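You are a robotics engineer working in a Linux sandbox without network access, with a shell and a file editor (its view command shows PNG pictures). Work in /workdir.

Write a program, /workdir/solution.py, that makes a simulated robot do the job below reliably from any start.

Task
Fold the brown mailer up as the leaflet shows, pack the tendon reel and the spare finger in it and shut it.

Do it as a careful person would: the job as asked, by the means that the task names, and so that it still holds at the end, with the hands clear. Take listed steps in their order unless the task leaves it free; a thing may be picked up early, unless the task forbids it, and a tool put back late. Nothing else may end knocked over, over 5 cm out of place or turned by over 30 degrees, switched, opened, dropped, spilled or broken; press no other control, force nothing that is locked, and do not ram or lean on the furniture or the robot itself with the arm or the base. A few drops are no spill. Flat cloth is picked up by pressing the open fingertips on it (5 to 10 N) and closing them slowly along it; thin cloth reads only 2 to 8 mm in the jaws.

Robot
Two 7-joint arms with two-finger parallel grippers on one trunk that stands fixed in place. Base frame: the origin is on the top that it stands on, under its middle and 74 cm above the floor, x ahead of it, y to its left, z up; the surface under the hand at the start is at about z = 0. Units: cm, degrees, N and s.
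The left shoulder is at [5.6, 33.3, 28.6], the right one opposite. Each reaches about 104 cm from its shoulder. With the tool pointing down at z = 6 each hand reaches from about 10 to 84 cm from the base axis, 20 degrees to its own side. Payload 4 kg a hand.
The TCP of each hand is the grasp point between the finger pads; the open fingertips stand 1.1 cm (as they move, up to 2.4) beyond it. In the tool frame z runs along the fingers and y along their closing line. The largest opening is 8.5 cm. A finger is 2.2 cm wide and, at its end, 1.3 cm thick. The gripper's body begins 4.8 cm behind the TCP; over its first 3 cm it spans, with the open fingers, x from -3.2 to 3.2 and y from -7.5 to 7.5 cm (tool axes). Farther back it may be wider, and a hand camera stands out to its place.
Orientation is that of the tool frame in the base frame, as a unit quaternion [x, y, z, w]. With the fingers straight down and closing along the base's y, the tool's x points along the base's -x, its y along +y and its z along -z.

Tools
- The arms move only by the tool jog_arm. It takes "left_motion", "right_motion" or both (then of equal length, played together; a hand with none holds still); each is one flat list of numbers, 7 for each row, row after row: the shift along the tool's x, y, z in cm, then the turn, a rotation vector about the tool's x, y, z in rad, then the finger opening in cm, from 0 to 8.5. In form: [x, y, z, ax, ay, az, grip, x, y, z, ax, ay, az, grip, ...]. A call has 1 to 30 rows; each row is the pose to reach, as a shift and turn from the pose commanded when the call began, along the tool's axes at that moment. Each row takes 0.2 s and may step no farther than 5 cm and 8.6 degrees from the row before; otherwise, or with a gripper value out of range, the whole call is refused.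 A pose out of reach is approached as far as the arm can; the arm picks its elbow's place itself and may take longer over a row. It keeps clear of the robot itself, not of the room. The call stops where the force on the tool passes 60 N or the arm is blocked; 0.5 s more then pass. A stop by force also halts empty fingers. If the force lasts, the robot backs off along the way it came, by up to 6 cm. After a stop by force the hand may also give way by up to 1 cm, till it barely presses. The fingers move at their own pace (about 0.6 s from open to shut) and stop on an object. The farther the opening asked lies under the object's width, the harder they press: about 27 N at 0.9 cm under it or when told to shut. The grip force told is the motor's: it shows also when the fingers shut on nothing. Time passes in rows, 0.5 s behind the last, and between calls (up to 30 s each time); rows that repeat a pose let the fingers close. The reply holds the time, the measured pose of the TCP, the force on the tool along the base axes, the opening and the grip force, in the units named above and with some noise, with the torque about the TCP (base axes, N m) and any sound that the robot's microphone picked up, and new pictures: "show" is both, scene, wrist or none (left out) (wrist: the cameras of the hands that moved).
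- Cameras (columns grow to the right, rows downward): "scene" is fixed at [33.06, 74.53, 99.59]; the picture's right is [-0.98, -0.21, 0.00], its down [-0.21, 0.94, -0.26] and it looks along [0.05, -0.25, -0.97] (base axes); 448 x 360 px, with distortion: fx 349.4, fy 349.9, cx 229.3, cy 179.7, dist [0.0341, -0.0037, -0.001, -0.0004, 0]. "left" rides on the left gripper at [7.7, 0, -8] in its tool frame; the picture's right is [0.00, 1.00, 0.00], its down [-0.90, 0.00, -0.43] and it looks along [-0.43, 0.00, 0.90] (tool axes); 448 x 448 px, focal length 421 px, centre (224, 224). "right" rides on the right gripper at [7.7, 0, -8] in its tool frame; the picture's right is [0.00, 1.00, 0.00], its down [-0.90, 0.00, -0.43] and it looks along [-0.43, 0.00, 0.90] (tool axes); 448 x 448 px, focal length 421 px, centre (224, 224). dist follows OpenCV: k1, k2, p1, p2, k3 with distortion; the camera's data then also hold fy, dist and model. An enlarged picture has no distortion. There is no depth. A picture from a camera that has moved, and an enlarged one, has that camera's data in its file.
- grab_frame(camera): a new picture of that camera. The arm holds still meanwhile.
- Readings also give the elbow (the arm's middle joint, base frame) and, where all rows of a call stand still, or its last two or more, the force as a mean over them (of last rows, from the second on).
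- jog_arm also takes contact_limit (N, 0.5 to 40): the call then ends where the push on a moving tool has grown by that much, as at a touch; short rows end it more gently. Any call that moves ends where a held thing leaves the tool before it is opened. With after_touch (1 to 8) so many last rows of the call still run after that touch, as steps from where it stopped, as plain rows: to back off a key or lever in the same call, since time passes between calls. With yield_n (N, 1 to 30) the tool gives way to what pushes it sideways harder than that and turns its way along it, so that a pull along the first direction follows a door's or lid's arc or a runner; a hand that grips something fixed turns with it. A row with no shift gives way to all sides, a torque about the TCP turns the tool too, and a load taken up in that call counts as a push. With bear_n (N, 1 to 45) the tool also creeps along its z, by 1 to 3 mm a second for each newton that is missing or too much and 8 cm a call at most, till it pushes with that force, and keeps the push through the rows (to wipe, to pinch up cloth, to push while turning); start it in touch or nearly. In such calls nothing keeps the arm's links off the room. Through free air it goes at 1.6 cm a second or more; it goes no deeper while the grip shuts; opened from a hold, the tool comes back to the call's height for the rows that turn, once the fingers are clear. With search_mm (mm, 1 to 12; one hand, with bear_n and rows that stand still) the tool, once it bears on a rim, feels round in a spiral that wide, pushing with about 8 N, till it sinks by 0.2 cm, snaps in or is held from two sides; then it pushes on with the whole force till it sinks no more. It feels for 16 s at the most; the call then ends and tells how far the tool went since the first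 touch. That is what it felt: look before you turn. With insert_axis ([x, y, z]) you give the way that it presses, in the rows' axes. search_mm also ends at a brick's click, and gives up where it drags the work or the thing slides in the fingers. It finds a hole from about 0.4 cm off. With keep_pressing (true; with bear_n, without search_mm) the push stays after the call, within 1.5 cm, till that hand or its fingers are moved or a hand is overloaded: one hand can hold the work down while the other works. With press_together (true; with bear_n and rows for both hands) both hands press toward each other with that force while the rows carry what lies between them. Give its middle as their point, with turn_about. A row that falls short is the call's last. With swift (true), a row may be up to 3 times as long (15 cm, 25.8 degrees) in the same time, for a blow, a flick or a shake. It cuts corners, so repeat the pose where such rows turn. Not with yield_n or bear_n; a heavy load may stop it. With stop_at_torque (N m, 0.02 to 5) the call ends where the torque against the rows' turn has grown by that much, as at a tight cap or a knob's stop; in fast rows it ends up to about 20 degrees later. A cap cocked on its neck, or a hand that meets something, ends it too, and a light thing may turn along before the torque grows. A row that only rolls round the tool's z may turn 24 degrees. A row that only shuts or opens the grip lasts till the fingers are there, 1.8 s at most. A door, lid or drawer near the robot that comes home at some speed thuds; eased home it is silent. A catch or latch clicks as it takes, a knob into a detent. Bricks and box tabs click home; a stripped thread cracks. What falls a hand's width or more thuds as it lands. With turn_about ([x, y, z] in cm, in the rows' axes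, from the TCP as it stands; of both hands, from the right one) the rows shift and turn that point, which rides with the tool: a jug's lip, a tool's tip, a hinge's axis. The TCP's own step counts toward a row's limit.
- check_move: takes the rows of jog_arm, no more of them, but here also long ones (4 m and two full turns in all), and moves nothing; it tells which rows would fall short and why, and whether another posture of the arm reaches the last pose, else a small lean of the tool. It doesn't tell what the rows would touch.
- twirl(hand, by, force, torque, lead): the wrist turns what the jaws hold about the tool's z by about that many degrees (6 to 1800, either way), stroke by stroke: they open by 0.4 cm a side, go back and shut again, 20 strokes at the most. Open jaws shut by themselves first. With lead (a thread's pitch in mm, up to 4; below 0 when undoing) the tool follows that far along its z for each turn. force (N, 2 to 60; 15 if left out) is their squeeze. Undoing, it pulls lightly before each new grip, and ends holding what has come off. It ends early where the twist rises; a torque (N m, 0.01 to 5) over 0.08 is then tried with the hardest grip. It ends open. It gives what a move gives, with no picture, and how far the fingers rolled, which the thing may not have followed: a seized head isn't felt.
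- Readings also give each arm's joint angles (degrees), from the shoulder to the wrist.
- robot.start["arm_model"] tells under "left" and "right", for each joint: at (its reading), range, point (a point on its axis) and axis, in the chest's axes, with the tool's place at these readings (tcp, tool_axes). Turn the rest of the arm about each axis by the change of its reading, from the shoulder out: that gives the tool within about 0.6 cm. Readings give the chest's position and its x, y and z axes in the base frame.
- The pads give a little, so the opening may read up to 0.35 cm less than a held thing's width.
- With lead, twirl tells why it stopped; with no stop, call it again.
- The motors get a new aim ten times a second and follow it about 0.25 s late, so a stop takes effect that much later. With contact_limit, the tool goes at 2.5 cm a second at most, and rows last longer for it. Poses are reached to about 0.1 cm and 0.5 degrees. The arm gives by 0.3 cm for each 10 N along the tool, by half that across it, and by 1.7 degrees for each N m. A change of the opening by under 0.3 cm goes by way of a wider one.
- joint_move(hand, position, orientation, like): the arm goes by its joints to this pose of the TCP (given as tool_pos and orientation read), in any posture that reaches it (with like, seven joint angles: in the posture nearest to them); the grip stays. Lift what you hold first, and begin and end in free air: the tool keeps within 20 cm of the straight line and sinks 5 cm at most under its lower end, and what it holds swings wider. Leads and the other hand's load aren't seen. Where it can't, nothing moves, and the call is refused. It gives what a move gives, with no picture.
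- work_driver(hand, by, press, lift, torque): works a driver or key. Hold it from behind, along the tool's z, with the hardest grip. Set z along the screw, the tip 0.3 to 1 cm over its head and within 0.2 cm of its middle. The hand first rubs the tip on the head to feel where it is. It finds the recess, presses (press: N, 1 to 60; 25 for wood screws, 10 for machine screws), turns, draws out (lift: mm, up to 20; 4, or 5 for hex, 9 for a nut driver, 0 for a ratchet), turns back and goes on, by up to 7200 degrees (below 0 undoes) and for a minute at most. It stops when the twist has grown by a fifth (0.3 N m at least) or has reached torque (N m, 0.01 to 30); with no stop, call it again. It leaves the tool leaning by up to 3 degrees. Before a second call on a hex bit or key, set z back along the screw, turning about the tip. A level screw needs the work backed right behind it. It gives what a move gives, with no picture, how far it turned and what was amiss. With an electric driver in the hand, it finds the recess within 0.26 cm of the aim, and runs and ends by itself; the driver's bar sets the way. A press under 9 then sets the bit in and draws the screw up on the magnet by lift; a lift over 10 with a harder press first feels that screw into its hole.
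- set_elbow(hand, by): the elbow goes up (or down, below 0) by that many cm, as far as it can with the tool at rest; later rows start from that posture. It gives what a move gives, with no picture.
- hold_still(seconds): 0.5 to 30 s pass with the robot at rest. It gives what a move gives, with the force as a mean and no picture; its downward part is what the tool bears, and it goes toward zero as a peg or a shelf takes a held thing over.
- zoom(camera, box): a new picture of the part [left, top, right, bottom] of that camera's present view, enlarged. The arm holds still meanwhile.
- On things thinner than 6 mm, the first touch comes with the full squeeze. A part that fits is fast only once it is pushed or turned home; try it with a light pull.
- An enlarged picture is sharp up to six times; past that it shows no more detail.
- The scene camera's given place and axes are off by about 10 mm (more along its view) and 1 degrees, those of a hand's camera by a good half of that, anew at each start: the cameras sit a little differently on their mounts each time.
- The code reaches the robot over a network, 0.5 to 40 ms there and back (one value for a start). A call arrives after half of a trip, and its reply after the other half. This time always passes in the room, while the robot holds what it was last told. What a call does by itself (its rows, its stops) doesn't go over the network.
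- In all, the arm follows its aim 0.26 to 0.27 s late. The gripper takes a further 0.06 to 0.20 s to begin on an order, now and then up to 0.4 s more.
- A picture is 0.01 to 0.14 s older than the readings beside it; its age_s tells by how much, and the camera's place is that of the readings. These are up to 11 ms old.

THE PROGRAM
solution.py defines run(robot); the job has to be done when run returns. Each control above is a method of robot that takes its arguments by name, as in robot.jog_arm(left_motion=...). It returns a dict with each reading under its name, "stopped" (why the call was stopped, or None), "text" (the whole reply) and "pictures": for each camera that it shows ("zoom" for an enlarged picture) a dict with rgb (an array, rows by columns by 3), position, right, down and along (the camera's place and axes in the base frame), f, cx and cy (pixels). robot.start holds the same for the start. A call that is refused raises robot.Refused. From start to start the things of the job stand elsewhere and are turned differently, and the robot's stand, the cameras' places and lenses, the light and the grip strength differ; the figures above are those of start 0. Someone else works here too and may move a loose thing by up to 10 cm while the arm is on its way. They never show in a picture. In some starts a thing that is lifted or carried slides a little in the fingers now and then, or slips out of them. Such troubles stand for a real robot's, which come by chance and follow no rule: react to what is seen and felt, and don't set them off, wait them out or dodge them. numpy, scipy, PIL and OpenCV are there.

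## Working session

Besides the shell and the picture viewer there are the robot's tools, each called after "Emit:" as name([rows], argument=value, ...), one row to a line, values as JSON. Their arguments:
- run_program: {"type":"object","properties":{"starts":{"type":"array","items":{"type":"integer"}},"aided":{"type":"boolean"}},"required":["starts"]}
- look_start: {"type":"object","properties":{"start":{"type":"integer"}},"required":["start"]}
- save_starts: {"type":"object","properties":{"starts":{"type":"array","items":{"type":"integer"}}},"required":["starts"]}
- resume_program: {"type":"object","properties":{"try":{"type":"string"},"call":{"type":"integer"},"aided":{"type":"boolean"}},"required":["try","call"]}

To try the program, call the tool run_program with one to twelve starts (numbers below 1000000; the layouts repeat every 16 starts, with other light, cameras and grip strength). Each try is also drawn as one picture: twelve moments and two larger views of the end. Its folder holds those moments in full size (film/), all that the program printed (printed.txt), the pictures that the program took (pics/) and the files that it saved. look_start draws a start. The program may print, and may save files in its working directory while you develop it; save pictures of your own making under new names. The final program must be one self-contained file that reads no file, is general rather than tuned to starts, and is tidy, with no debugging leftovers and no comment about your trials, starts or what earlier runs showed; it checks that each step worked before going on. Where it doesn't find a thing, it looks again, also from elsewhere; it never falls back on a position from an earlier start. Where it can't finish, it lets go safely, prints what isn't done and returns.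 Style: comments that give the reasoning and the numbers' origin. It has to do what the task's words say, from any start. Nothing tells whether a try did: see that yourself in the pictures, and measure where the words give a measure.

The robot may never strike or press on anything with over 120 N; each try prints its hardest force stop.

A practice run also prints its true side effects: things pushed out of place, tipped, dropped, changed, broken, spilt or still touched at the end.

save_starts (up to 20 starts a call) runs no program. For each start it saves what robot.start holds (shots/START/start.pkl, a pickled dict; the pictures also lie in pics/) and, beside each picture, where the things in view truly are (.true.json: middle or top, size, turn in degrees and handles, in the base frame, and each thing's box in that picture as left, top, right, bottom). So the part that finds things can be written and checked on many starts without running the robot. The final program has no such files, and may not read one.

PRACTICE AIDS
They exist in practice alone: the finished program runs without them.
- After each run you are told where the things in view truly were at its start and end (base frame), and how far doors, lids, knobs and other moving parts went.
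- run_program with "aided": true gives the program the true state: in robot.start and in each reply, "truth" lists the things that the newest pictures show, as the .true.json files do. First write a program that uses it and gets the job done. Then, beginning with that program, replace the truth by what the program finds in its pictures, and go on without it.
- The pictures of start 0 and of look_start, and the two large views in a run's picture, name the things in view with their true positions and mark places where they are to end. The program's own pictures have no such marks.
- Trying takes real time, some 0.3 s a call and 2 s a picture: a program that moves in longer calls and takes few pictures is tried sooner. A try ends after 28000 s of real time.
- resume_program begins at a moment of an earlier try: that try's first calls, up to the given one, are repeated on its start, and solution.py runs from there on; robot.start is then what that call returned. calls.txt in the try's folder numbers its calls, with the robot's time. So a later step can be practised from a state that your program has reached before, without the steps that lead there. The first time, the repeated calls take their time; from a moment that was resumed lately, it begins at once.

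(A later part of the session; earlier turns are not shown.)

```bash
cd /workdir; cat src/c_plan.py
```

```text
# ---------------------------------------------------------------------------- the room

Thing = namedtuple('Thing', 'site size')           # lying on the table: (x, y, yaw) and its box


def to_local(site, points):
    return (np.asarray(points, float) - [site[0], site[1], 0]) @ rot(Z, site[2])


class Table(namedtuple('Table', 'yaw low high')):
    """Its extent along its own axes; its +Y is towards the wall."""

    def depth(self, points):
        """How far inside its edge."""
        q = to_local((0, 0, self.yaw), points)[..., :2]
        return np.minimum(q - self.low, self.high - q).min(-1)


def box_distance(points, low, high):
    beyond = np.maximum(np.subtract(low, points), points - high)
    return norm(np.maximum(beyond, 0)) + np.minimum(beyond.max(-1), 0)


def rod_distance(points, a, b, radius):
    a, b = np.array(a, float), np.array(b, float)
    along = np.clip((points - a) @ (b - a) / ((b - a) @ (b - a)), 0, 1)
    return norm(points - a - along[..., None] * (b - a)) - radius


class Room:
    """Distance to everything that must not be touched, kept on a grid."""
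    CORNER, CELL, SHAPE = np.array([-66, -105, 0.]), 1.5, (112, 141, 56)

    def __init__(self, table=None, leaflet=None):
        self.table, self.leaflet = table, leaflet
        self.points = p = self.CORNER + np.moveaxis(np.indices(self.SHAPE, 'f4'), 0, -1) * self.CELL
        own = [rod_distance(p, shoulder - 40 * Z, shoulder, 4.7) for shoulder in SHOULDER.values()]
        own += [np.maximum(norm(p[..., :2] + (1.5, 0)) - 4.6, p[..., 2] - 9),     # the trunk's foot,
                box_distance(p, (-12, -3, 8), (8, 3, 13)),                        # its bracket
                rod_distance(p, (-1, 0, 10), (-22, 0, 75), 3.5)]                  # and its pole
        around = [np.full(self.SHAPE, 99.)]
        if leaflet is not None:                                                   # an easel leaning back
            q = to_local(leaflet, p)
            around.append(np.maximum(box_distance(q, (-21.3, -9.8, -9), (21.3, 300, 27)),
                                     -(q[..., 1] + 9.8) * 0.87 + q[..., 2] * 0.49))
        if table is not None:
            # The wall is behind the table.  At either end, a counter of the usual size (90 cm high,
            # 62 deep) may stand against that wall, with jars on it a hand's length from its edge.
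            q = to_local((0, 0, table.yaw), p) - [0, table.high[1], 0]
            q[..., 0] = np.maximum(q[..., 0] - table.high[0], table.low[0] - q[..., 0])
            around += [-q[..., 1], box_distance(q, (2.5, -63, -9), (300, 99, 16.5)), box_distance(q, (14, -60, -9), (300, 99, 38))]
        self.own, self.furniture = (np.minimum.reduce(parts).astype('f4') for parts in (own, around))
        self.set_things([])

    def set_things(self, things):
        self.around = self.furniture.copy()
        for thing in things:
            q = to_local(thing.site, self.points[:, :, :12])
            half = np.array(thing.size) / 2
            near = box_distance(q, -half * [1, 1, 9], half * [1, 1, 2])
            self.around[:, :, :12] = np.minimum(self.around[:, :, :12], near)
        self.grid = np.minimum(self.own, self.around)

    def gap(self, points, grid=None):
        index = np.moveaxis((np.asarray(points) - self.CORNER) / self.CELL, -1, 0)
        return ndimage.map_coordinates(self.grid if grid is None else grid, index, order=1, mode='nearest')

    def arm_gap(self, balls, first=0):
        """The two balls next to the shoulder are left out: they always overlap its own column."""
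        keep = np.r_[first:len(BALLS) + 5, -3:0]
        return (self.gap(balls[..., keep, :]) - ARM_RADII[keep]).min(-1)


# ---------------------------------------------------------------------------- choosing strokes and sites

def placed(sites, poses):
    """Poses of the mailer frame in the base frame; arrays of sites and of poses broadcast."""
    sites = np.asarray(sites, float)
    turn = rot(Z, sites[..., 2])
    return Pose(apply(turn, poses.p) + sites * [1, 1, 0], turn @ poses.R, poses.grip)


def shifted(poses, by):
    return [pose._replace(p=pose.p + by) for pose in poses]


def picked(poses, *index):
    return Pose(*(part[index] for part in poses))


def comfort(room, hand, poses):
    """Least margin of each pose, to the joints' limits and (less 1 cm) to the room."""
    ease = posture(hand, poses.p, poses.R)[2]
    fine = ease > 0
    balls = arm_balls(hand, poses.p[fine], poses.R[fine], np.broadcast_to(poses.grip, ease.shape)[fine])[0]
    ease[fine] = np.minimum(ease[fine], room.arm_gap(balls) - 1)
    return ease


def margins(room, step, sites, worker, wanted=0.):
    """Margins of a step's strokes and of its holds at each site; over 3 cm is as good as any.

    Whatever has fallen below the wanted margin is not looked at any further.
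    """
    strokes = np.tile(np.minimum(3 * step.stroke_room, step.limit[worker]), (len(sites), 1))
    for key in range(step.keys.p.shape[1]):
        i, j = np.nonzero(strokes > wanted)
        strokes[i, j] = np.minimum(strokes[i, j], comfort(room, worker, placed(sites[i], picked(step.keys, j, key))))
    if step.kind == 'wall':                                       # it begins at table height: best not at the table's edge
        beside = placed(sites[:, None], picked(step.keys, slice(None), 1))
        support = room.table.depth(beside.p + beside.R[..., 2] * 2.4)
        strokes = np.minimum(strokes, 0.4 + np.maximum(abs(support + 1) - 2.2, 0))
    if not step.may_hold:
        return strokes, np.full((len(sites), 1), 3.)
    holds = np.minimum(3 * step.hold_room, 3) * ((strokes > wanted) @ (2 * step.apart > wanted))
    for poses in (step.hovers, step.hold_poses):
        i, j = np.nonzero(holds > wanted)
        poses = placed(sites[i], picked(poses, j))
        holds[i, j] = np.minimum(holds[i, j], comfort(room, OTHER[worker], poses))
    pressing = np.array([hold.kind in ('base', 'flap') for hold in step.holds])[j]
    holds[i, j] = np.minimum(holds[i, j], np.where(pressing, room.table.depth(poses.p + poses.R[..., 2] * 2) - 4.5, 3))
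    return strokes, holds


def best_margin(room, step, sites, wanted):
    """For each site, the margin of the step's best pair of stroke and hold."""
    best = np.full(len(sites), -9.)
    for worker, k in itertools.product(HANDS, range(0, len(sites), 300)):
        strokes, holds = margins(room, step.prepare(), sites[k:k + 300], worker, wanted)
        for i in np.nonzero((strokes.max(1) > wanted) & (holds.max(1) > wanted))[0]:
            best[k + i] = max(best[k + i], np.minimum(np.minimum(strokes[i, :, None], holds[i]), 2 * step.apart).max())
    return best


Plan = namedtuple('Plan', 'margin worker number stroke hold')


def plans(room, step, site, held=None):
    """The ways to do a step where the mailer lies, best first; `held` is the (hand, hold) in use."""
    @functools.cache
    def working(worker, i):
        poses = placed(site, stacked(step.strokes[i]))
        return comfort(room, worker, poses).min(), arm_balls(worker, *poses)[0][::4]

    options = []
    for worker in HANDS:
        (strokes,), (holds,) = margins(room, step.prepare(), site[None], worker)
        for i in np.nonzero(strokes > 0)[0]:
            strokes[i] = min(strokes[i], working(worker, i)[0])
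        pairs = np.minimum(np.minimum(strokes[:, None], holds), 2 * step.apart)
        merit = pairs + 0.15 * (strokes[:, None] + holds + np.minimum(step.apart, 4)) - step.twist / 60
        merit -= 0.03 * lean_of(step.keys.R[:, 2, None])          # upright is surer
        for hand, number in step.tried:                           # what has failed is likely to fail again
            merit -= (hand == worker) * (0.3 + (np.arange(len(strokes))[:, None] == number))
        if step.may_hold:
            merit -= 0.01 * lean_of(step.hold_poses.R)
            merit += [held is not None and held[0] != worker and held[1] is hold for hold in step.holds]
        options += [(-merit[i, j], pairs[i, j], worker, i, j) for i, j in zip(*np.nonzero(pairs > 0))]
    for _, margin, worker, i, j in sorted(options)[:200]:
        if step.may_hold:
            one, other = working(worker, i)[1], arm_balls(OTHER[worker], *placed(site, step.holds[j].pose))[0]
            links = slice(len(BALLS), None)
            if min(balls_gap(one, ARM_RADII, other[links], LINK_RADII).min(),
                   balls_gap(one[:, links], LINK_RADII, other, ARM_RADII).min()) < 2.5:
                continue
        yield Plan(margin, worker, i, step.strokes[i], step.holds[j])


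class Slides:
    """All the sites that the card can be slid to without brushing anything, and the ways there."""
    REACH, CELL, TURN = 32, 1.0, 5

    def __init__(self, room, site, folds):
        self.room = room
        rim = np.concatenate([on_panel(name, along_outline(panel.outline, 3), folds) for name, panel in PANELS.items()])
        self.rim = rim[np.unique((rim / 1.5).round(), axis=0, return_index=True)[1]]
        steps = np.arange(-self.REACH, self.REACH + 1) * self.CELL
        # A flat blank can only be drawn along under the fingertips, which does not turn it.
        turns = np.arange(0, 360, self.TURN) if 'front wall' in folds else [0]
        self.sites = site + np.stack(np.meshgrid(steps, steps, turns, indexing='ij'), -1)
        self.start = np.array(site, float)
        # A flat flap fits under the robot's feet, but is only taken there if that is where it starts.
        flat = self.rim[:, 2] < 0.5
        self.tests = [(grid, rim, self.clearance(self.start, grid, rim) - 0.15) for grid, rim in (
            (room.around, self.rim), (room.own, self.rim[~flat]), (room.own, self.rim[flat])) if len(rim)]
        if self.tests[-1][2] < 0:
            self.tests.pop()
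        free = np.stack([self.is_free(layer) for layer in np.moveaxis(self.sites, 2, 0)], -1)
        index = np.arange(free.size).reshape(free.shape)
        links = []
        for move in itertools.product((-1, 0, 1), repeat=3):
            if move > (0, 0, 0) and abs(move[2]) < len(turns):
                neighbour = np.roll(index, move, (0, 1, 2))
                both = free & free.flat[neighbour]
                both[[0, -1]] = both[:, [0, -1]] = False
                cost = norm(np.multiply(move, (self.CELL, self.CELL, self.TURN * 0.2)))
                links.append((index[both], neighbour[both], np.full(both.sum(), cost)))
        a, b, cost = map(np.concatenate, zip(*links))
        self.cost, self.previous = dijkstra(sparse.csr_matrix((cost, (a, b)), shape=(free.size,) * 2), False,
                                            index[self.REACH, self.REACH, 0], return_predecessors=True)
        self.coarse = (index[2::3, 2::3, ::2] if len(turns) > 1 else index[::2, ::2]).ravel()
        self.sites = self.sites.reshape(-1, 3)

    def clearance(self, sites, grid=None, rim=None):
        return self.room.gap(to_world(sites[..., None, :], self.rim if rim is None else rim), grid).min(-1)

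    def is_free(self, sites):
        """A card that starts close to something may take a while to get clear."""
        corners = to_world(sites[..., None, :], np.pad(PANELS['base'].outline, ((0, 0), (0, 1))))
        support = self.room.table.depth(corners)
        away = norm((sites - self.start)[..., :2]) + abs(wrap((sites - self.start)[..., 2])) * 0.2
        free = (support.mean(-1) > 4) | (away < 6)
        for grid, rim, at_start in self.tests:
            free[free] = self.clearance(sites[free], grid, rim) > np.minimum(at_start + 0.08 * away[free], 1.2)
        return free

    def route(self, goal):
        """Sites along the way to one of self.sites, with the grid's stairs cut off."""
        cells = [goal]
        while self.previous[cells[-1]] >= 0:
            cells.append(self.previous[cells[-1]])
        sites = self.sites[cells[::-1]]
        sites[:, 2] = np.unwrap(sites[:, 2], period=360)
        route, k = [sites[0]], 0
        while k < len(sites) - 1:
            for j in range(len(sites) - 1, k, -1):
                line = np.linspace(sites[k], sites[j], j - k + 1)[1:]
                if j == k + 1 or self.is_free(line).all():
                    break
            route += list(line)
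            k = j
        return np.array(route)


def better_site(room, slides, steps, wanted):
    """The index of the reachable site that suits the longest run of the coming steps, or None."""
    cells = slides.coarse[np.isfinite(slides.cost[slides.coarse])]
    cells = cells[slides.clearance(slides.sites[cells]) > np.clip(slides.clearance(slides.start) - 0.15, 0.5, 1.2)]
    least, runs = np.full(len(cells), 2.), []
    for step in steps:
        least = np.minimum(least, best_margin(room, step, slides.sites[cells], wanted))
        cells, least = cells[least > wanted], least[least > wanted]
        if not len(cells):
            break
        order = np.argsort(slides.cost[cells] * 0.02 - least)
        runs.append(cells[order[:45:3]])
        cells, least = cells[order[:1500]], least[order[:1500]]
    for count in range(len(runs), 0, -1):                         # so far the arms were looked at one by one
        for cell in runs[count - 1]:
            found = (next(plans(room, step, slides.sites[cell]), None) for step in steps[:count])
            if all(plan and plan.margin > wanted for plan in found):
                return cell
    return None


# ---------------------------------------------------------------------------- ways through free air

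def polar(hand, pose):
    """A pose as heading and distance from the arm's column, height, lean (2) and roll.

    The roll is counted as the last joint counts it, so that straight lines in these numbers
    never run through that joint's end.
    """
    offset, axis = pose.p - SHOULDER[hand], pose.R[:, 2]
    lean = lean_of(pose.R) * -axis[:2] / (norm(axis[:2]) + 1e-12)
    straight = leaned(pose.R, lean + 1e-12, -norm(lean))
    elbow, wrist, _ = posture(hand, pose.p, pose.R)
    joint = heading((wrist - elbow) @ pose.R)
    roll = joint + wrap(heading(straight[:, 0]) - heading(offset) - joint)
    return np.array([heading(offset), norm(offset[:2]), pose.p[2], *lean, roll])


def from_polar(hand, rows, grip):
    rows = np.asarray(rows, float)
    p = SHOULDER[hand] * [1, 1, 0] + rot(Z, rows[:, 0])[..., 0] * rows[:, 1:2] + rows[:, 2:3] * Z
    lean = Rotation.from_rotvec(np.radians(np.stack([-rows[:, 4], rows[:, 3], 0 * rows[:, 0]], -1))).as_matrix()
    return Pose(p, lean @ upright(rows[:, 0] + rows[:, 5]), np.full(len(rows), grip))


POLAR_CM = np.array([0.75, 1, 1, 0.5, 0.5, 0.4])                 # what a unit of each is worth as a way


def polar_line(a, b):
    return np.linspace(a, b, int(norm((b - a) * POLAR_CM) / 1.5) + 2)[1:]


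def air_route(room, hand, start, goal, other_balls, card_dots, load=()):
    """Poses from start to goal that keep clear of everything, or None.

    Tried in turn: straight, up and over, and two random trees grown towards each other.  `load`
    are balls (x, y, z, radius) in the tool frame.  Next to its ends a way need be no roomier
    than they are.
    """
    ends = np.array([polar(hand, start), polar(hand, goal)])
    load = np.reshape(load, (-1, 4))

    def gaps(rows):
        poses = from_polar(hand, rows, goal.grip)
        balls, ease = arm_balls(hand, *poses)
        found = [ease + 1.5, room.arm_gap(balls), balls_gap(balls, ARM_RADII, other_balls, ARM_RADII) - 0.5,
                 (balls[..., 2] - ARM_RADII).min(-1) - 0.5, [hand_gap(Pose(*pose), card_dots) for pose in zip(*poses)]]
        if len(load):
            carried = poses.p[:, None] + load[:, :3] @ np.swapaxes(poses.R, -1, -2)
            found += [(room.gap(carried) - load[:, 3]).min(-1), balls_gap(carried, load[:, 3], other_balls, ARM_RADII),
                      balls_gap(carried, load[:, 3], card_dots, np.zeros(len(card_dots))),
                      room.table.depth(poses.p) - 4]                  # what slips out is to land on the table
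        return np.transpose(found)

    at_ends = gaps(ends)
    if at_ends[1, 2] < -0.5:                                      # the other arm is where this one is to go
        return None

    def free_run(a, b):
        """The rows from a towards b, as far as they are free."""
        rows = polar_line(a, b)
        away = norm((rows[:, None] - ends) * POLAR_CM)
        wanted = np.minimum((at_ends + 0.05 * away[..., None]).min(1), 1.6) - 0.15
        return rows[np.logical_and.accumulate((gaps(rows) >= wanted).all(1))]

    def is_free(a, b):
        return len(free_run(a, b)) == len(polar_line(a, b))

    def grown():
        random = np.random.default_rng(0)
        trees = [[[end]] for end in ends]                         # each node is its way from the root
        for k in range(300):
            aim = ends[random.integers(2)] + (random.normal(size=6) * [30, 12, 6, 16, 16, 50] + [0, 0, 14, 0, 0, 0]) * random.random()
            met = []
            for tree in trees[::(-1) ** k]:
                way = min(tree, key=lambda way: norm((way[-1] - aim) * POLAR_CM))
                run = free_run(way[-1], aim)
                if not len(run):
                    break
                tree.append(way + [run[-1]])
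                met.append(tree[-1])
                if len(met) == 2 and np.allclose(run[-1], aim):
                    there, back = met[::(-1) ** k]
                    return there + back[-2::-1]
                aim = run[-1]
        return None

    simple = [ends] + [[ends[0], *(np.r_[end[:2], max(end[2], height), end[3:]] for end in ends), ends[1]]
                       for height in (ends[:, 2].max() + 3, 20, 28, 36)]
    corners = next((way for way in simple if all(map(is_free, way, way[1:]))), None)
    corners = grown() if corners is None else corners
    if corners is None:
        return None
    rows, k = [], 0
    while k < len(corners) - 1:                                   # leave out the corners that are not needed
        j = next(j for j in range(len(corners) - 1, k, -1) if j == k + 1 or is_free(corners[k], corners[j]))
        rows, k = rows + list(polar_line(corners[k], corners[j])), j
    return [Pose(*pose) for pose in zip(*from_polar(hand, rows, goal.grip))]


def resting_poses(room, hand, near, avoid):
    """High, upright poses for an idle hand that keep clear of these arm balls, nearest first."""
    rows = np.array(list(itertools.product(range(-150, 151, 12), (30, 38, 46, 54), (27, 34), [0], [0], (-90, 0, 90))))
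    poses = from_polar(hand, rows, near.grip)
    balls = arm_balls(hand, *poses)[0]
    margin = np.minimum(comfort(room, hand, poses), balls_gap(balls[:, None], ARM_RADII, avoid, ARM_RADII).min(1) / 2.5)
    cost = norm((rows - polar(hand, near)) * POLAR_CM) - 12 * np.minimum(margin, 4)
    return [Pose(*(part[k] for part in poses)) for k in np.argsort(cost) if margin[k] > 1.5]
```

```bash
cd /workdir; cat src/g_job.py
```

```text
# ---------------------------------------------------------------------------- holding and sliding the card

class Holding(Looking):
    def __init__(self, robot):
        super().__init__(robot)
        self.folds = {}                   # the angles that the steps so far were meant to leave
        self.anchor = None                # the holder's pose and the site when it first touched
        self.false_alarms = 0

    def moved_meanwhile(self, hands=HANDS):
        """Whether a glance before touching the card called for a proper look, which is then done."""
        if self.false_alarms or not self.card_has_moved(hands):
            self.false_alarms = 0
            return False
        before = self.site
        self.find_card()
        self.false_alarms = norm((self.site - before) * [1, 1, 0.2]) < 1.5
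        return True

    def take_hold(self, hand, hold, force):
        arms = self.arms
        pose = placed(self.site, hold.pose)
        if hold.kind in ('pinch', 'lid'):
            astride = backed_off(placed(self.site, hold.hover), -7)
            if arms.move(hand, [astride], contact_limit=5):
                raise Trouble('a finger met the edge that it was to pass')
            arms.move(hand, [pose._replace(grip=3.5)] + [pose] * 5)
            self.anchor, self.held = (pose, self.site), (hand, hold)
            if not 0.08 < arms.pose(hand).grip < 0.7:
                raise Trouble('the jaws did not shut on the card')
            if hold.kind == 'pinch':
                self.seen = {**self.seen, 'front wall': 90}
        else:
            arms.move(hand, [pose._replace(p=pose.p + Z * 0.7)], stride=1.5)
            if not arms.touch(hand, -1.3 * Z, 2.5):
                raise Trouble('nothing to hold down where the card should be')
            self.anchor, self.held = (arms.pose(hand), self.site), (hand, hold)
            arms.keep_pressing(hand, force)
            self.even_out(hand, force)
        self.follow_holder()

    def even_out(self, hand, force):
        """The arm twists under load: share the push between both tips and take out any drag."""
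        arms = self.arms
        for _ in range(3):
            pose, push, aim = arms.pose(hand), arms.force(hand), arms.aim[hand]
            tip = pose.p + pose.R[:, 2] * tip_z(pose.grip)
            axis = unit(np.cross(pose.R[:, 1], Z))
            torque = (arms.torque(hand) - np.cross(tip - pose.p, push)) @ axis
            if abs(torque) < 0.8 * force and norm(push[:2]) < 0.15 * force:
                break
            turn = rot(axis, torque * 0.02)                       # the wrist gives 0.017 degrees per N cm
            evened = Pose(tip + turn @ (aim.p - tip) + push * [1, 1, 0] / 35, turn @ aim.R, aim.grip)
            arms.keep_pressing(hand, force, evened)

    def follow_holder(self):
        """The card goes with the fingers that hold it, which give a little under load."""
        (then, site), now = self.anchor, self.arms.pose(self.held[0])
        turn = wrap(heading(now.R @ then.R.T @ X))
        tips = [pose.p + pose.R[:, 2] * tip_z(now.grip) for pose in (then, now)]
        centre = tips[1] + rot(Z, turn) @ (site * [1, 1, 0] - tips[0])
        self.site = np.array([*centre[:2], site[2] + turn])

    def let_go(self):
        if not self.held:
            return
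        arms, (hand, hold) = self.arms, self.held
        arms.settle(hand)
        if hold.kind in ('pinch', 'lid'):
            arms.move(hand, [arms.aim[hand]._replace(grip=3.5)] * 3 + [backed_off(placed(self.site, hold.hover), -7)] * 2)
            if hold.kind == 'pinch' and not locked(self.seen):
                self.seen = {**self.seen, 'front wall': 73}       # it springs back until a side holds it
        else:
            arms.bear(hand, [arms.aim[hand]] * 6, 2.5)            # ease off first, or the card is flicked along
            self.follow_holder()
            arms.shift(hand, Z * 1.5, stride=0.5)
        self.held = None
        arms.move(hand, [placed(self.site, hold.hover)], stride=2)

    def slide(self, route):
        """Draw the card along these sites, taking a new hold wherever the last one runs out."""
        arms, dots, k = self.arms, raised_dots(self.folds), 0
        unheld = raised_dots(self.folds, set(PANELS) - {'front wall'})
        pinched = 'front wall' in self.folds
        holds = [hold for hold in HOLDS if hold.kind in (('pinch',) if pinched else ('base', 'flap'))
                 and min(hand_gap(hold.pose._replace(grip=hold.hover.grip), dots, slice(2, None)),
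                         hand_gap(hold.pose, unheld), hand_gap(hold.hover, dots)) > 0.4]
        poses = placed(route[:, None], stacked([hold.pose for hold in holds]))
        support = 9 if pinched else self.room.table.depth(poses.p + poses.R[..., 2] * 2) - 4.5
        margin = {hand: np.minimum(comfort(self.room, hand, poses), support) for hand in HANDS}
        while k < len(route) - 1:
            options = []
            for hand in HANDS:
                least = np.minimum.accumulate(margin[hand][k:])
                options += [(run - 1, min(least[run - 1, j], 3) - holds[j].pose.R[2, 2] * 4, hand, j)
                            for j, run in enumerate((least > 0.3).sum(0)) if run > 1]
            if not options:
                raise Trouble('no hand can slide the card any further')
            run, _, hand, j = max(options)
            self.let_go()
            way = Pose(poses.p[k:k + run + 1, j], poses.R[k:k + run + 1, j], OPEN)
            if not self.travel(hand, placed(self.site, holds[j].hover), then=way):
                raise Trouble('no free way to the card')
            if k == 0 and self.moved_meanwhile([hand]):
                raise Trouble('the card has been moved')
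            self.take_hold(hand, holds[j], 8)
            # Aim at the planned sites, whatever the hold has done to the card.
            aim = arms.aim[hand]
            grasp = Pose(to_local(self.site, aim.p), rot(Z, -self.site[2]) @ aim.R, aim.grip)
            rows = [placed(site, grasp) for site in route[k + 1:k + run + 1]]
            if pinched:
                arms.move(hand, [row._replace(p=row.p + Z * 0.1) for row in rows] + rows[-1:])
            else:
                arms.bear(hand, [aim._replace(p=row.p) for row in rows], 8, stride=0.5)
            self.follow_holder()
            self.let_go()
            k += run


# ---------------------------------------------------------------------------- bending

class Bending(Holding):
    def press_edge(self, hand, beside, out, push):
        """Slide a fingertip along the table until it presses on the card's edge.

        The card is 2.4 mm thick and the arm finds its aim to 1 mm, so the tip's height is set by
        force: it bears lightly on the table, where the arm gives 1 cm for 33 N.
        """
        arms = self.arms
        arms.move(hand, [beside._replace(p=beside.p + Z * 0.6)], stride=1.5)
        if not arms.touch(hand, -1.0 * Z, 2.5):                   # beyond the table's edge: go by the known height
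            overhangs = self.room.table.depth(beside.p + beside.R[:, 2] * 2.4) < -3
            arms.move(hand, shifted([beside], Z * (-0.3 if overhangs else 0.03)))
            arms.bear(hand, [arms.aim[hand]] * 14, push, -out)
            return True
        table = arms.pose(hand).p[2]
        lightly = min(0.5 * push, 4)
        arms.shift(hand, Z * (arms.force(hand)[2] - lightly) / 33)
        arms.shift(hand, -out * 0.8, stride=0.4)
        for attempt in range(6):
            force, above = arms.force(hand), arms.pose(hand).p[2] - table
            if above > CARD / 2:
                return False
            # More than this, and the push might all be the table's friction.
            if attempt and 0.8 < force[2] < push and force @ out > max(0.6 * force[2] + 0.3 * push, 0.7 * push):
                return True
            rise = (force[2] - lightly) / 33 - max(above, 0) * (force[2] < 0.8)
            arms.bear(hand, [arms.aim[hand]._replace(p=arms.aim[hand].p + Z * rise)] * 10, push, -out)
        return True

    def start_flap(self, hand, lift, beside):
        """Lift a flat flap by its edge until it stays a little above the table.

        Returns where the tool met the edge, or None if the edge slipped off.
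        """
        arms, turn = self.arms, rot(Z, self.site[2])
        out = turn @ lift.out
        pressing = self.press_edge(hand, beside, out, lift.push)
        felt, edge, carried = arms.pose(hand), arms.aim[hand], False
        if pressing:
            give = lift.push / 22                                 # arm and card give 1 cm for 22 N
            arc = [edge._replace(p=edge.p + out * give + turn @ swung(
                       lift, {name: share * angle for name, angle in lift.top.items()}, give))
                   for share in np.r_[np.arange(0.04, 0.6, 0.05), 0.7, 0.85, 1, 1, 1]]
            if lift.panel != 'tuck flap':
                arms.bear(hand, arc, lift.push, -out)
            else:                                                 # a constant push would buckle the lid
                arms.move(hand, arc)
            carried = norm(arms.force(hand)) > 2
            arms.move(hand, [*arc[-4:-8:-1], arc[-7]._replace(p=arc[-7].p + out * (give + 2.2))])
        arms.move(hand, [beside._replace(p=felt.p + out * 1.8 + Z * 0.7)])
        arms.settle(hand)
        return felt.p if carried else None

    def wall_path(self, step, hand, path):
        """Start a wall that lies flat, and return the rest of its stroke from where the edge is felt."""
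        arms, lift = self.arms, LIFTS[step.subject]
        if sum(self.seen.get(name, 0) for name in step.touched) > 25:
            return path[4:]
        for _ in range(4):
            felt = self.start_flap(hand, lift, path[1])
            if felt is not None:
                break
        else:
            raise Trouble('the edge kept slipping off the finger')
        # Take the edge anew, now well up on the finger.
        out, offset = rot(Z, self.site[2]) @ lift.out, felt - path[2].p
        path[7] = path[7]._replace(p=path[7].p + out * 0.3)
        arms.move(hand, shifted(path[4:8], offset), stride=2.5)
        arms.bear(hand, [arms.aim[hand]] * 9, 0.7 * lift.push, -out)
        return shifted(path[8:], offset + out * ((arms.aim[hand].p - path[7].p - offset) @ out + 0.3))

    def raise_side(self, step, hand, path):
        """The holder tilts the card about the far side's crease meanwhile."""
        arms, holder = self.arms, OTHER[hand]
        out, level = rot(Z, self.site[2]) @ X * SIGN[step.subject], arms.aim[holder]
        tilt = self.site * [1, 1, 0] - out * HALF_X, rot(np.cross(out, Z), SIDE_TILT)
        path, offset = [swivelled(pose, *tilt) for pose in path], 0
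        arms.move(holder, [swivelled(level, *tilt)] * 2, swing=1)
        arms.move(hand, [path[1]], stride=1.5)
        if side_point(step.subject, self.seen)[1] < 1.2:          # still flat: feel for its edge
            arms.bear(hand, [arms.aim[hand]] * 12, 3.5, -out)
            offset = out * np.clip((arms.aim[hand].p - path[2].p) @ out + 0.2, -1, 1)
        stopped = arms.move(hand, shifted(path[3:], offset))
        arms.move(holder, [level] * 2, swing=1)
        return stopped

    def bend(self, step, plan):
        arms, hand = self.arms, plan.worker
        path = [placed(self.site, pose) for pose in plan.stroke]
        if step.kind == 'side':
            stopped = self.raise_side(step, hand, path)
        elif step.kind == 'wall':
            stopped = arms.move(hand, self.wall_path(step, hand, path))
        elif arms.move(hand, [path[1]], contact_limit=5):
            raise Trouble('a finger met the card too early')
        elif step.kind == 'seat':
            arms.touch(hand, -1.2 * Z, 3)
            arms.bear(hand, [arms.aim[hand]] * 14, min(15 + 8 * len(step.tried), 45))
            stopped = arms.move(hand, path[3:], stride=0.5)
        elif step.kind == 'upright':
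            # Near 150 degrees the ears come up against the sides; from there on it takes force and time.
            lowest = np.argmin([pose.p[2] for pose in path])
            arms.move(hand, path[2:lowest])
            arms.bear(hand, [arms.aim[hand]] * 60, 35)
            stopped = arms.move(hand, path[lowest:])
        else:
            stopped = arms.move(hand, path[2:])
        self.seen = {**self.seen, **{name: angle for name, angle in step.bent.items() if angle != step.before.get(name)}}
        if self.held:
            self.follow_holder()
        if stopped:
            raise Trouble(stopped)


# ---------------------------------------------------------------------------- packing

class Packing(Bending):
    def __init__(self, robot):
        super().__init__(robot)
        self.carried = None               # (item, hand, the pose that it was picked up in)
        self.left_at = None               # where an item last left the jaws

    def picks(self, item, hand, stroke):
        """(margin, pose, its turn from the stroke's) of the best way to pick an item up for a stroke."""
        site, pose = self.lying[item], stroke[-1]
        sites = site + np.outer(item.yaws, Z)
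        poses = placed(sites, Pose(pose.p - (*item.place, OVER_FLOOR), pose.R, np.full(len(sites), min(pose.grip + 3.2, OPEN))))
        self.note(item, None)
        margin = np.minimum(comfort(self.room, hand, poses), comfort(self.room, hand, poses._replace(p=poses.p + Z * 9))) + 0.7
        self.note(item, site)
        goal = polar(hand, placed(self.site, pose))[5]
        best = np.argmax([min(least, 2.5) - abs(polar(hand, picked(poses, k))[5] - goal) / 200 for k, least in enumerate(margin)])
        return margin[best], picked(poses, best)

    def is_holding(self, item, hand):
        return abs(self.arms.pose(hand).grip - item.size[1]) < 0.65

    def pick(self, item, hand, stroke):
        """Look once more from just above, since the item may have been moved; then take it and lift it."""
        arms = self.arms
        for _ in range(5):
            before, (margin, pose) = self.lying[item], self.picks(item, hand, stroke)
            if margin < 0 or not self.travel(hand, pose._replace(p=pose.p + Z * 9), then=stacked([pose])):
                raise Trouble(f'the {hand} hand cannot get at the {item.name}')
            site, match = find_item([self.view(hand)], item, self.room.table, before)
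            self.note(item, site) if match > 0.7 else self.locate(item)
            pose = self.picks(item, hand, stroke)[1]
            if norm(pose.p + Z * 9 - arms.pose(hand).p) < 2 and norm(rotvec(pose.R.T @ arms.pose(hand).R)) < 0.2:
                break
        else:
            raise Trouble(f'the {item.name} keeps being moved')
        arms.move(hand, shifted([pose], Z * 9) + shifted([pose], Z * 3))
        if arms.move(hand, [pose], contact_limit=4):
            raise Trouble(f'a finger came down on the {item.name}')
        arms.grip(hand, item.size[1] - SQUEEZE)
        if not self.is_holding(item, hand):
            raise Trouble(f'the jaws missed the {item.name}')
        half = np.array(item.size) / 2
        balls = to_world(self.lying[item], np.linspace(half[1] - half[0], half[0] - half[1], 5)[:, None] * X + half[2] * Z)
        arms.loads[hand] = np.column_stack([(balls - pose.p) @ pose.R, np.full(5, half[1] + 0.4)])
        self.carried = item, hand, arms.aim[hand]
        self.note(item, None)
        if arms.shift(hand, Z * 4, stride=1) or not self.is_holding(item, hand):
            raise Trouble(f'the {item.name} slipped out')

    def set_down(self, pose):
        """Lower what is carried to a pose, then on until it or the hand touches, and let go."""
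        arms, (item, hand, _) = self.arms, self.carried
        if arms.move(hand, [pose._replace(grip=item.size[1] - SQUEEZE)], contact_limit=4) and arms.pose(hand).p[2] > pose.p[2] + 1.2:
            arms.shift(hand, Z * 3)
            raise Trouble(f'the {item.name} met something on its way down')
        if not self.is_holding(item, hand):
            raise Trouble(f'the {item.name} slipped out')
        arms.touch(hand, Z * (pose.p[2] - OVER_FLOOR - 0.2 - arms.pose(hand).p[2]), 1.5)
        arms.loads, self.carried, self.left_at = {}, None, arms.pose(hand).p
        arms.shift(hand, Z * 0.1)
        arms.grip(hand, item.size[1] + 0.8)
        arms.shift(hand, Z * 10, stride=2)

    def pack(self, step, plan):
        item, hand = step.subject, plan.worker
        self.pick(item, hand, plan.stroke)
        for _ in range(3):
            path = [placed(self.site, pose._replace(grip=item.size[1] - SQUEEZE)) for pose in plan.stroke]
            if not self.travel(hand, path[0], then=stacked(path)):
                raise Trouble('no free way to the box')
            if not self.moved_meanwhile([hand]):
                break
        self.set_down(path[-1])

    def is_packed(self, item):
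        """Look into the box.  If the item is not there, it is looked for on the table."""
        views = []
        for _ in range(2):
            spot = to_world(self.site, (*item.place, 1.7))
            views += self.look_at(spot, 30, unlike=views, worth=lambda camera: 300 * in_sight(
                camera, self.site, self.seen, ring(2.5, 1.7) + (*item.place, 0)).mean())
            site, match = find_item(views[-1:], item, None, spot) if views else (spot, 0)
            if match > 0.55 and (abs(to_local(self.site, site * [1, 1, 0]))[:2] < (HALF_X - 2, HALF_Y - 0.5)).all():
                return True
        return False


# ---------------------------------------------------------------------------- the job

class Job(Packing):
    def choose(self, steps):
        """The ways to do the first of these steps, after sliding the card if it has none where it lies."""
        step = steps[0]
        if step.kind != 'pack':                                   # until then the items are in the way of some sites
            steps = list(itertools.takewhile(lambda later: later.kind != 'pack', steps))
        for later in steps:
            if later.kind == 'pack':
                later.limit = {hand: np.array([min(self.picks(later.subject, hand, stroke)[0] * 3, 3) for stroke in later.prepare().strokes])
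                               for hand in HANDS}
        plan = next(plans(self.room, step, self.site, self.held), None)
        if plan is None or plan.margin < (0.8 if self.folds else 0.2):
            self.let_go()
            slides = Slides(self.room, self.site, self.folds)
            cell = better_site(self.room, slides, steps, 0.9)
            if cell is None and plan is None:
                cell = better_site(self.room, slides, steps[:1], 0.25)
            if cell is not None and slides.cost[cell] > 0:
                self.slide(slides.route(cell))
                self.find_card()
        return list(itertools.islice(plans(self.room, step, self.site, self.held), 0, 24, 6))

    def get_ready(self, plan):
        """Bring both hands to the start of a plan, if there is a way, without a new hold being taken yet."""
        holder, start = OTHER[plan.worker], placed(self.site, plan.stroke[0])
        if self.held and self.held[0] == holder and self.held[1] is plan.hold and self.try_flights([(plan.worker, start)]):
            return True
        self.let_go()
        if plan.hold is None:
            return self.travel(plan.worker, start, then=placed(self.site, stacked(some(plan.stroke, 9))))
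        return self.meet({plan.worker: start, holder: placed(self.site, plan.hold.hover)})

    def attempt(self, steps):
        """One try at the first of these steps.  Returns whether the hands got as far as doing it."""
        step, options = steps[0], self.choose(steps)
        if not options:
            raise Trouble('no place where the hands can do it')
        if step.kind == 'pack':
            self.let_go()
            self.pack(step, options[0])
            return True
        plan = next(filter(self.get_ready, options), None)
        if plan is None:
            raise Trouble('no free way to the card')
        if not self.held and self.moved_meanwhile(HANDS if plan.hold else [plan.worker]):
            return False
        step.tried.append((plan.worker, plan.number))
        if plan.hold and not self.held:
            self.take_hold(OTHER[plan.worker], plan.hold, 25 if plan.hold.kind == 'rim' else 36)
        self.bend(step, plan)
        return True

    def worked(self, step, clicked):
        """Look at what a try has done."""
        if step.kind == 'pack':
            if step.subject not in self.lying and self.is_packed(step.subject):
                return True
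            self.find_card()
            self.locate(step.subject, self.lying.get(step.subject, self.left_at))
            return False
        if self.held and self.held[1].kind != 'pinch':            # that one serves for many steps, and hides little
            self.let_go()
        self.find_card(step)
        unheard = step.kind in ('roll', 'seat') and not clicked and len(step.tried) < 4
        return all(self.seen.get(name, 0) >= least for name, least in step.goal.items()) and not unheard

    def back_off(self):
        """After a mishap: put down what is carried and take both hands off the card."""
        arms = self.arms
        for hand in HANDS:
            arms.settle(hand, True)
        if self.carried:
            item, hand, taken = self.carried
            self.left_at = arms.pose(hand).p
            if self.is_holding(item, hand) and self.travel(hand, taken._replace(p=taken.p + Z * 6)):
                self.set_down(taken._replace(p=taken.p + Z * OVER_FLOOR))
                self.note(item, self.left_at * [1, 1, 0])
            arms.loads, self.carried = {}, None
        for hand in HANDS:
            if arms.pose(hand).p[2] < 24 and not (self.held and self.held[0] == hand):
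                arms.grip(hand, min(arms.pose(hand).grip + 2, OPEN))
                arms.move(hand, [backed_off(arms.aim[hand], 7)], stride=1.5)
        self.let_go()

    def do(self, steps):
        """Try the first of these steps until it is seen to have worked."""
        step, clicks = steps[0], self.arms.clicks
        for _ in range(8):
            try:
                if not self.attempt([step, *steps[1:]]):
                    continue
                why = 'it did not stay'
            except Trouble as trouble:
                why = str(trouble)
                self.back_off()
            if self.worked(step, self.arms.clicks > clicks):
                self.folds = step.after
                return
            print(f'Trying again to {step.title}: {why}.')
            if step.kind in ('upright', 'ear', 'roll', 'seat', 'shut'):
                step = step.again(self.seen)
        raise Trouble('it failed time and again')


def run(robot):
    job, steps = Job(robot), leaflet_steps()
    try:
        job.survey()
        while steps:
            job.do(steps)
            steps.pop(0)
        job.rise()
        print('The mailer is folded, packed and shut.')
    except Trouble as trouble:
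        print(f'Giving up: {trouble}. Not done:', '; '.join(step.title for step in steps) or 'taking the hands away')
        with contextlib.suppress(Trouble):
            job.back_off()
            job.rise()
```

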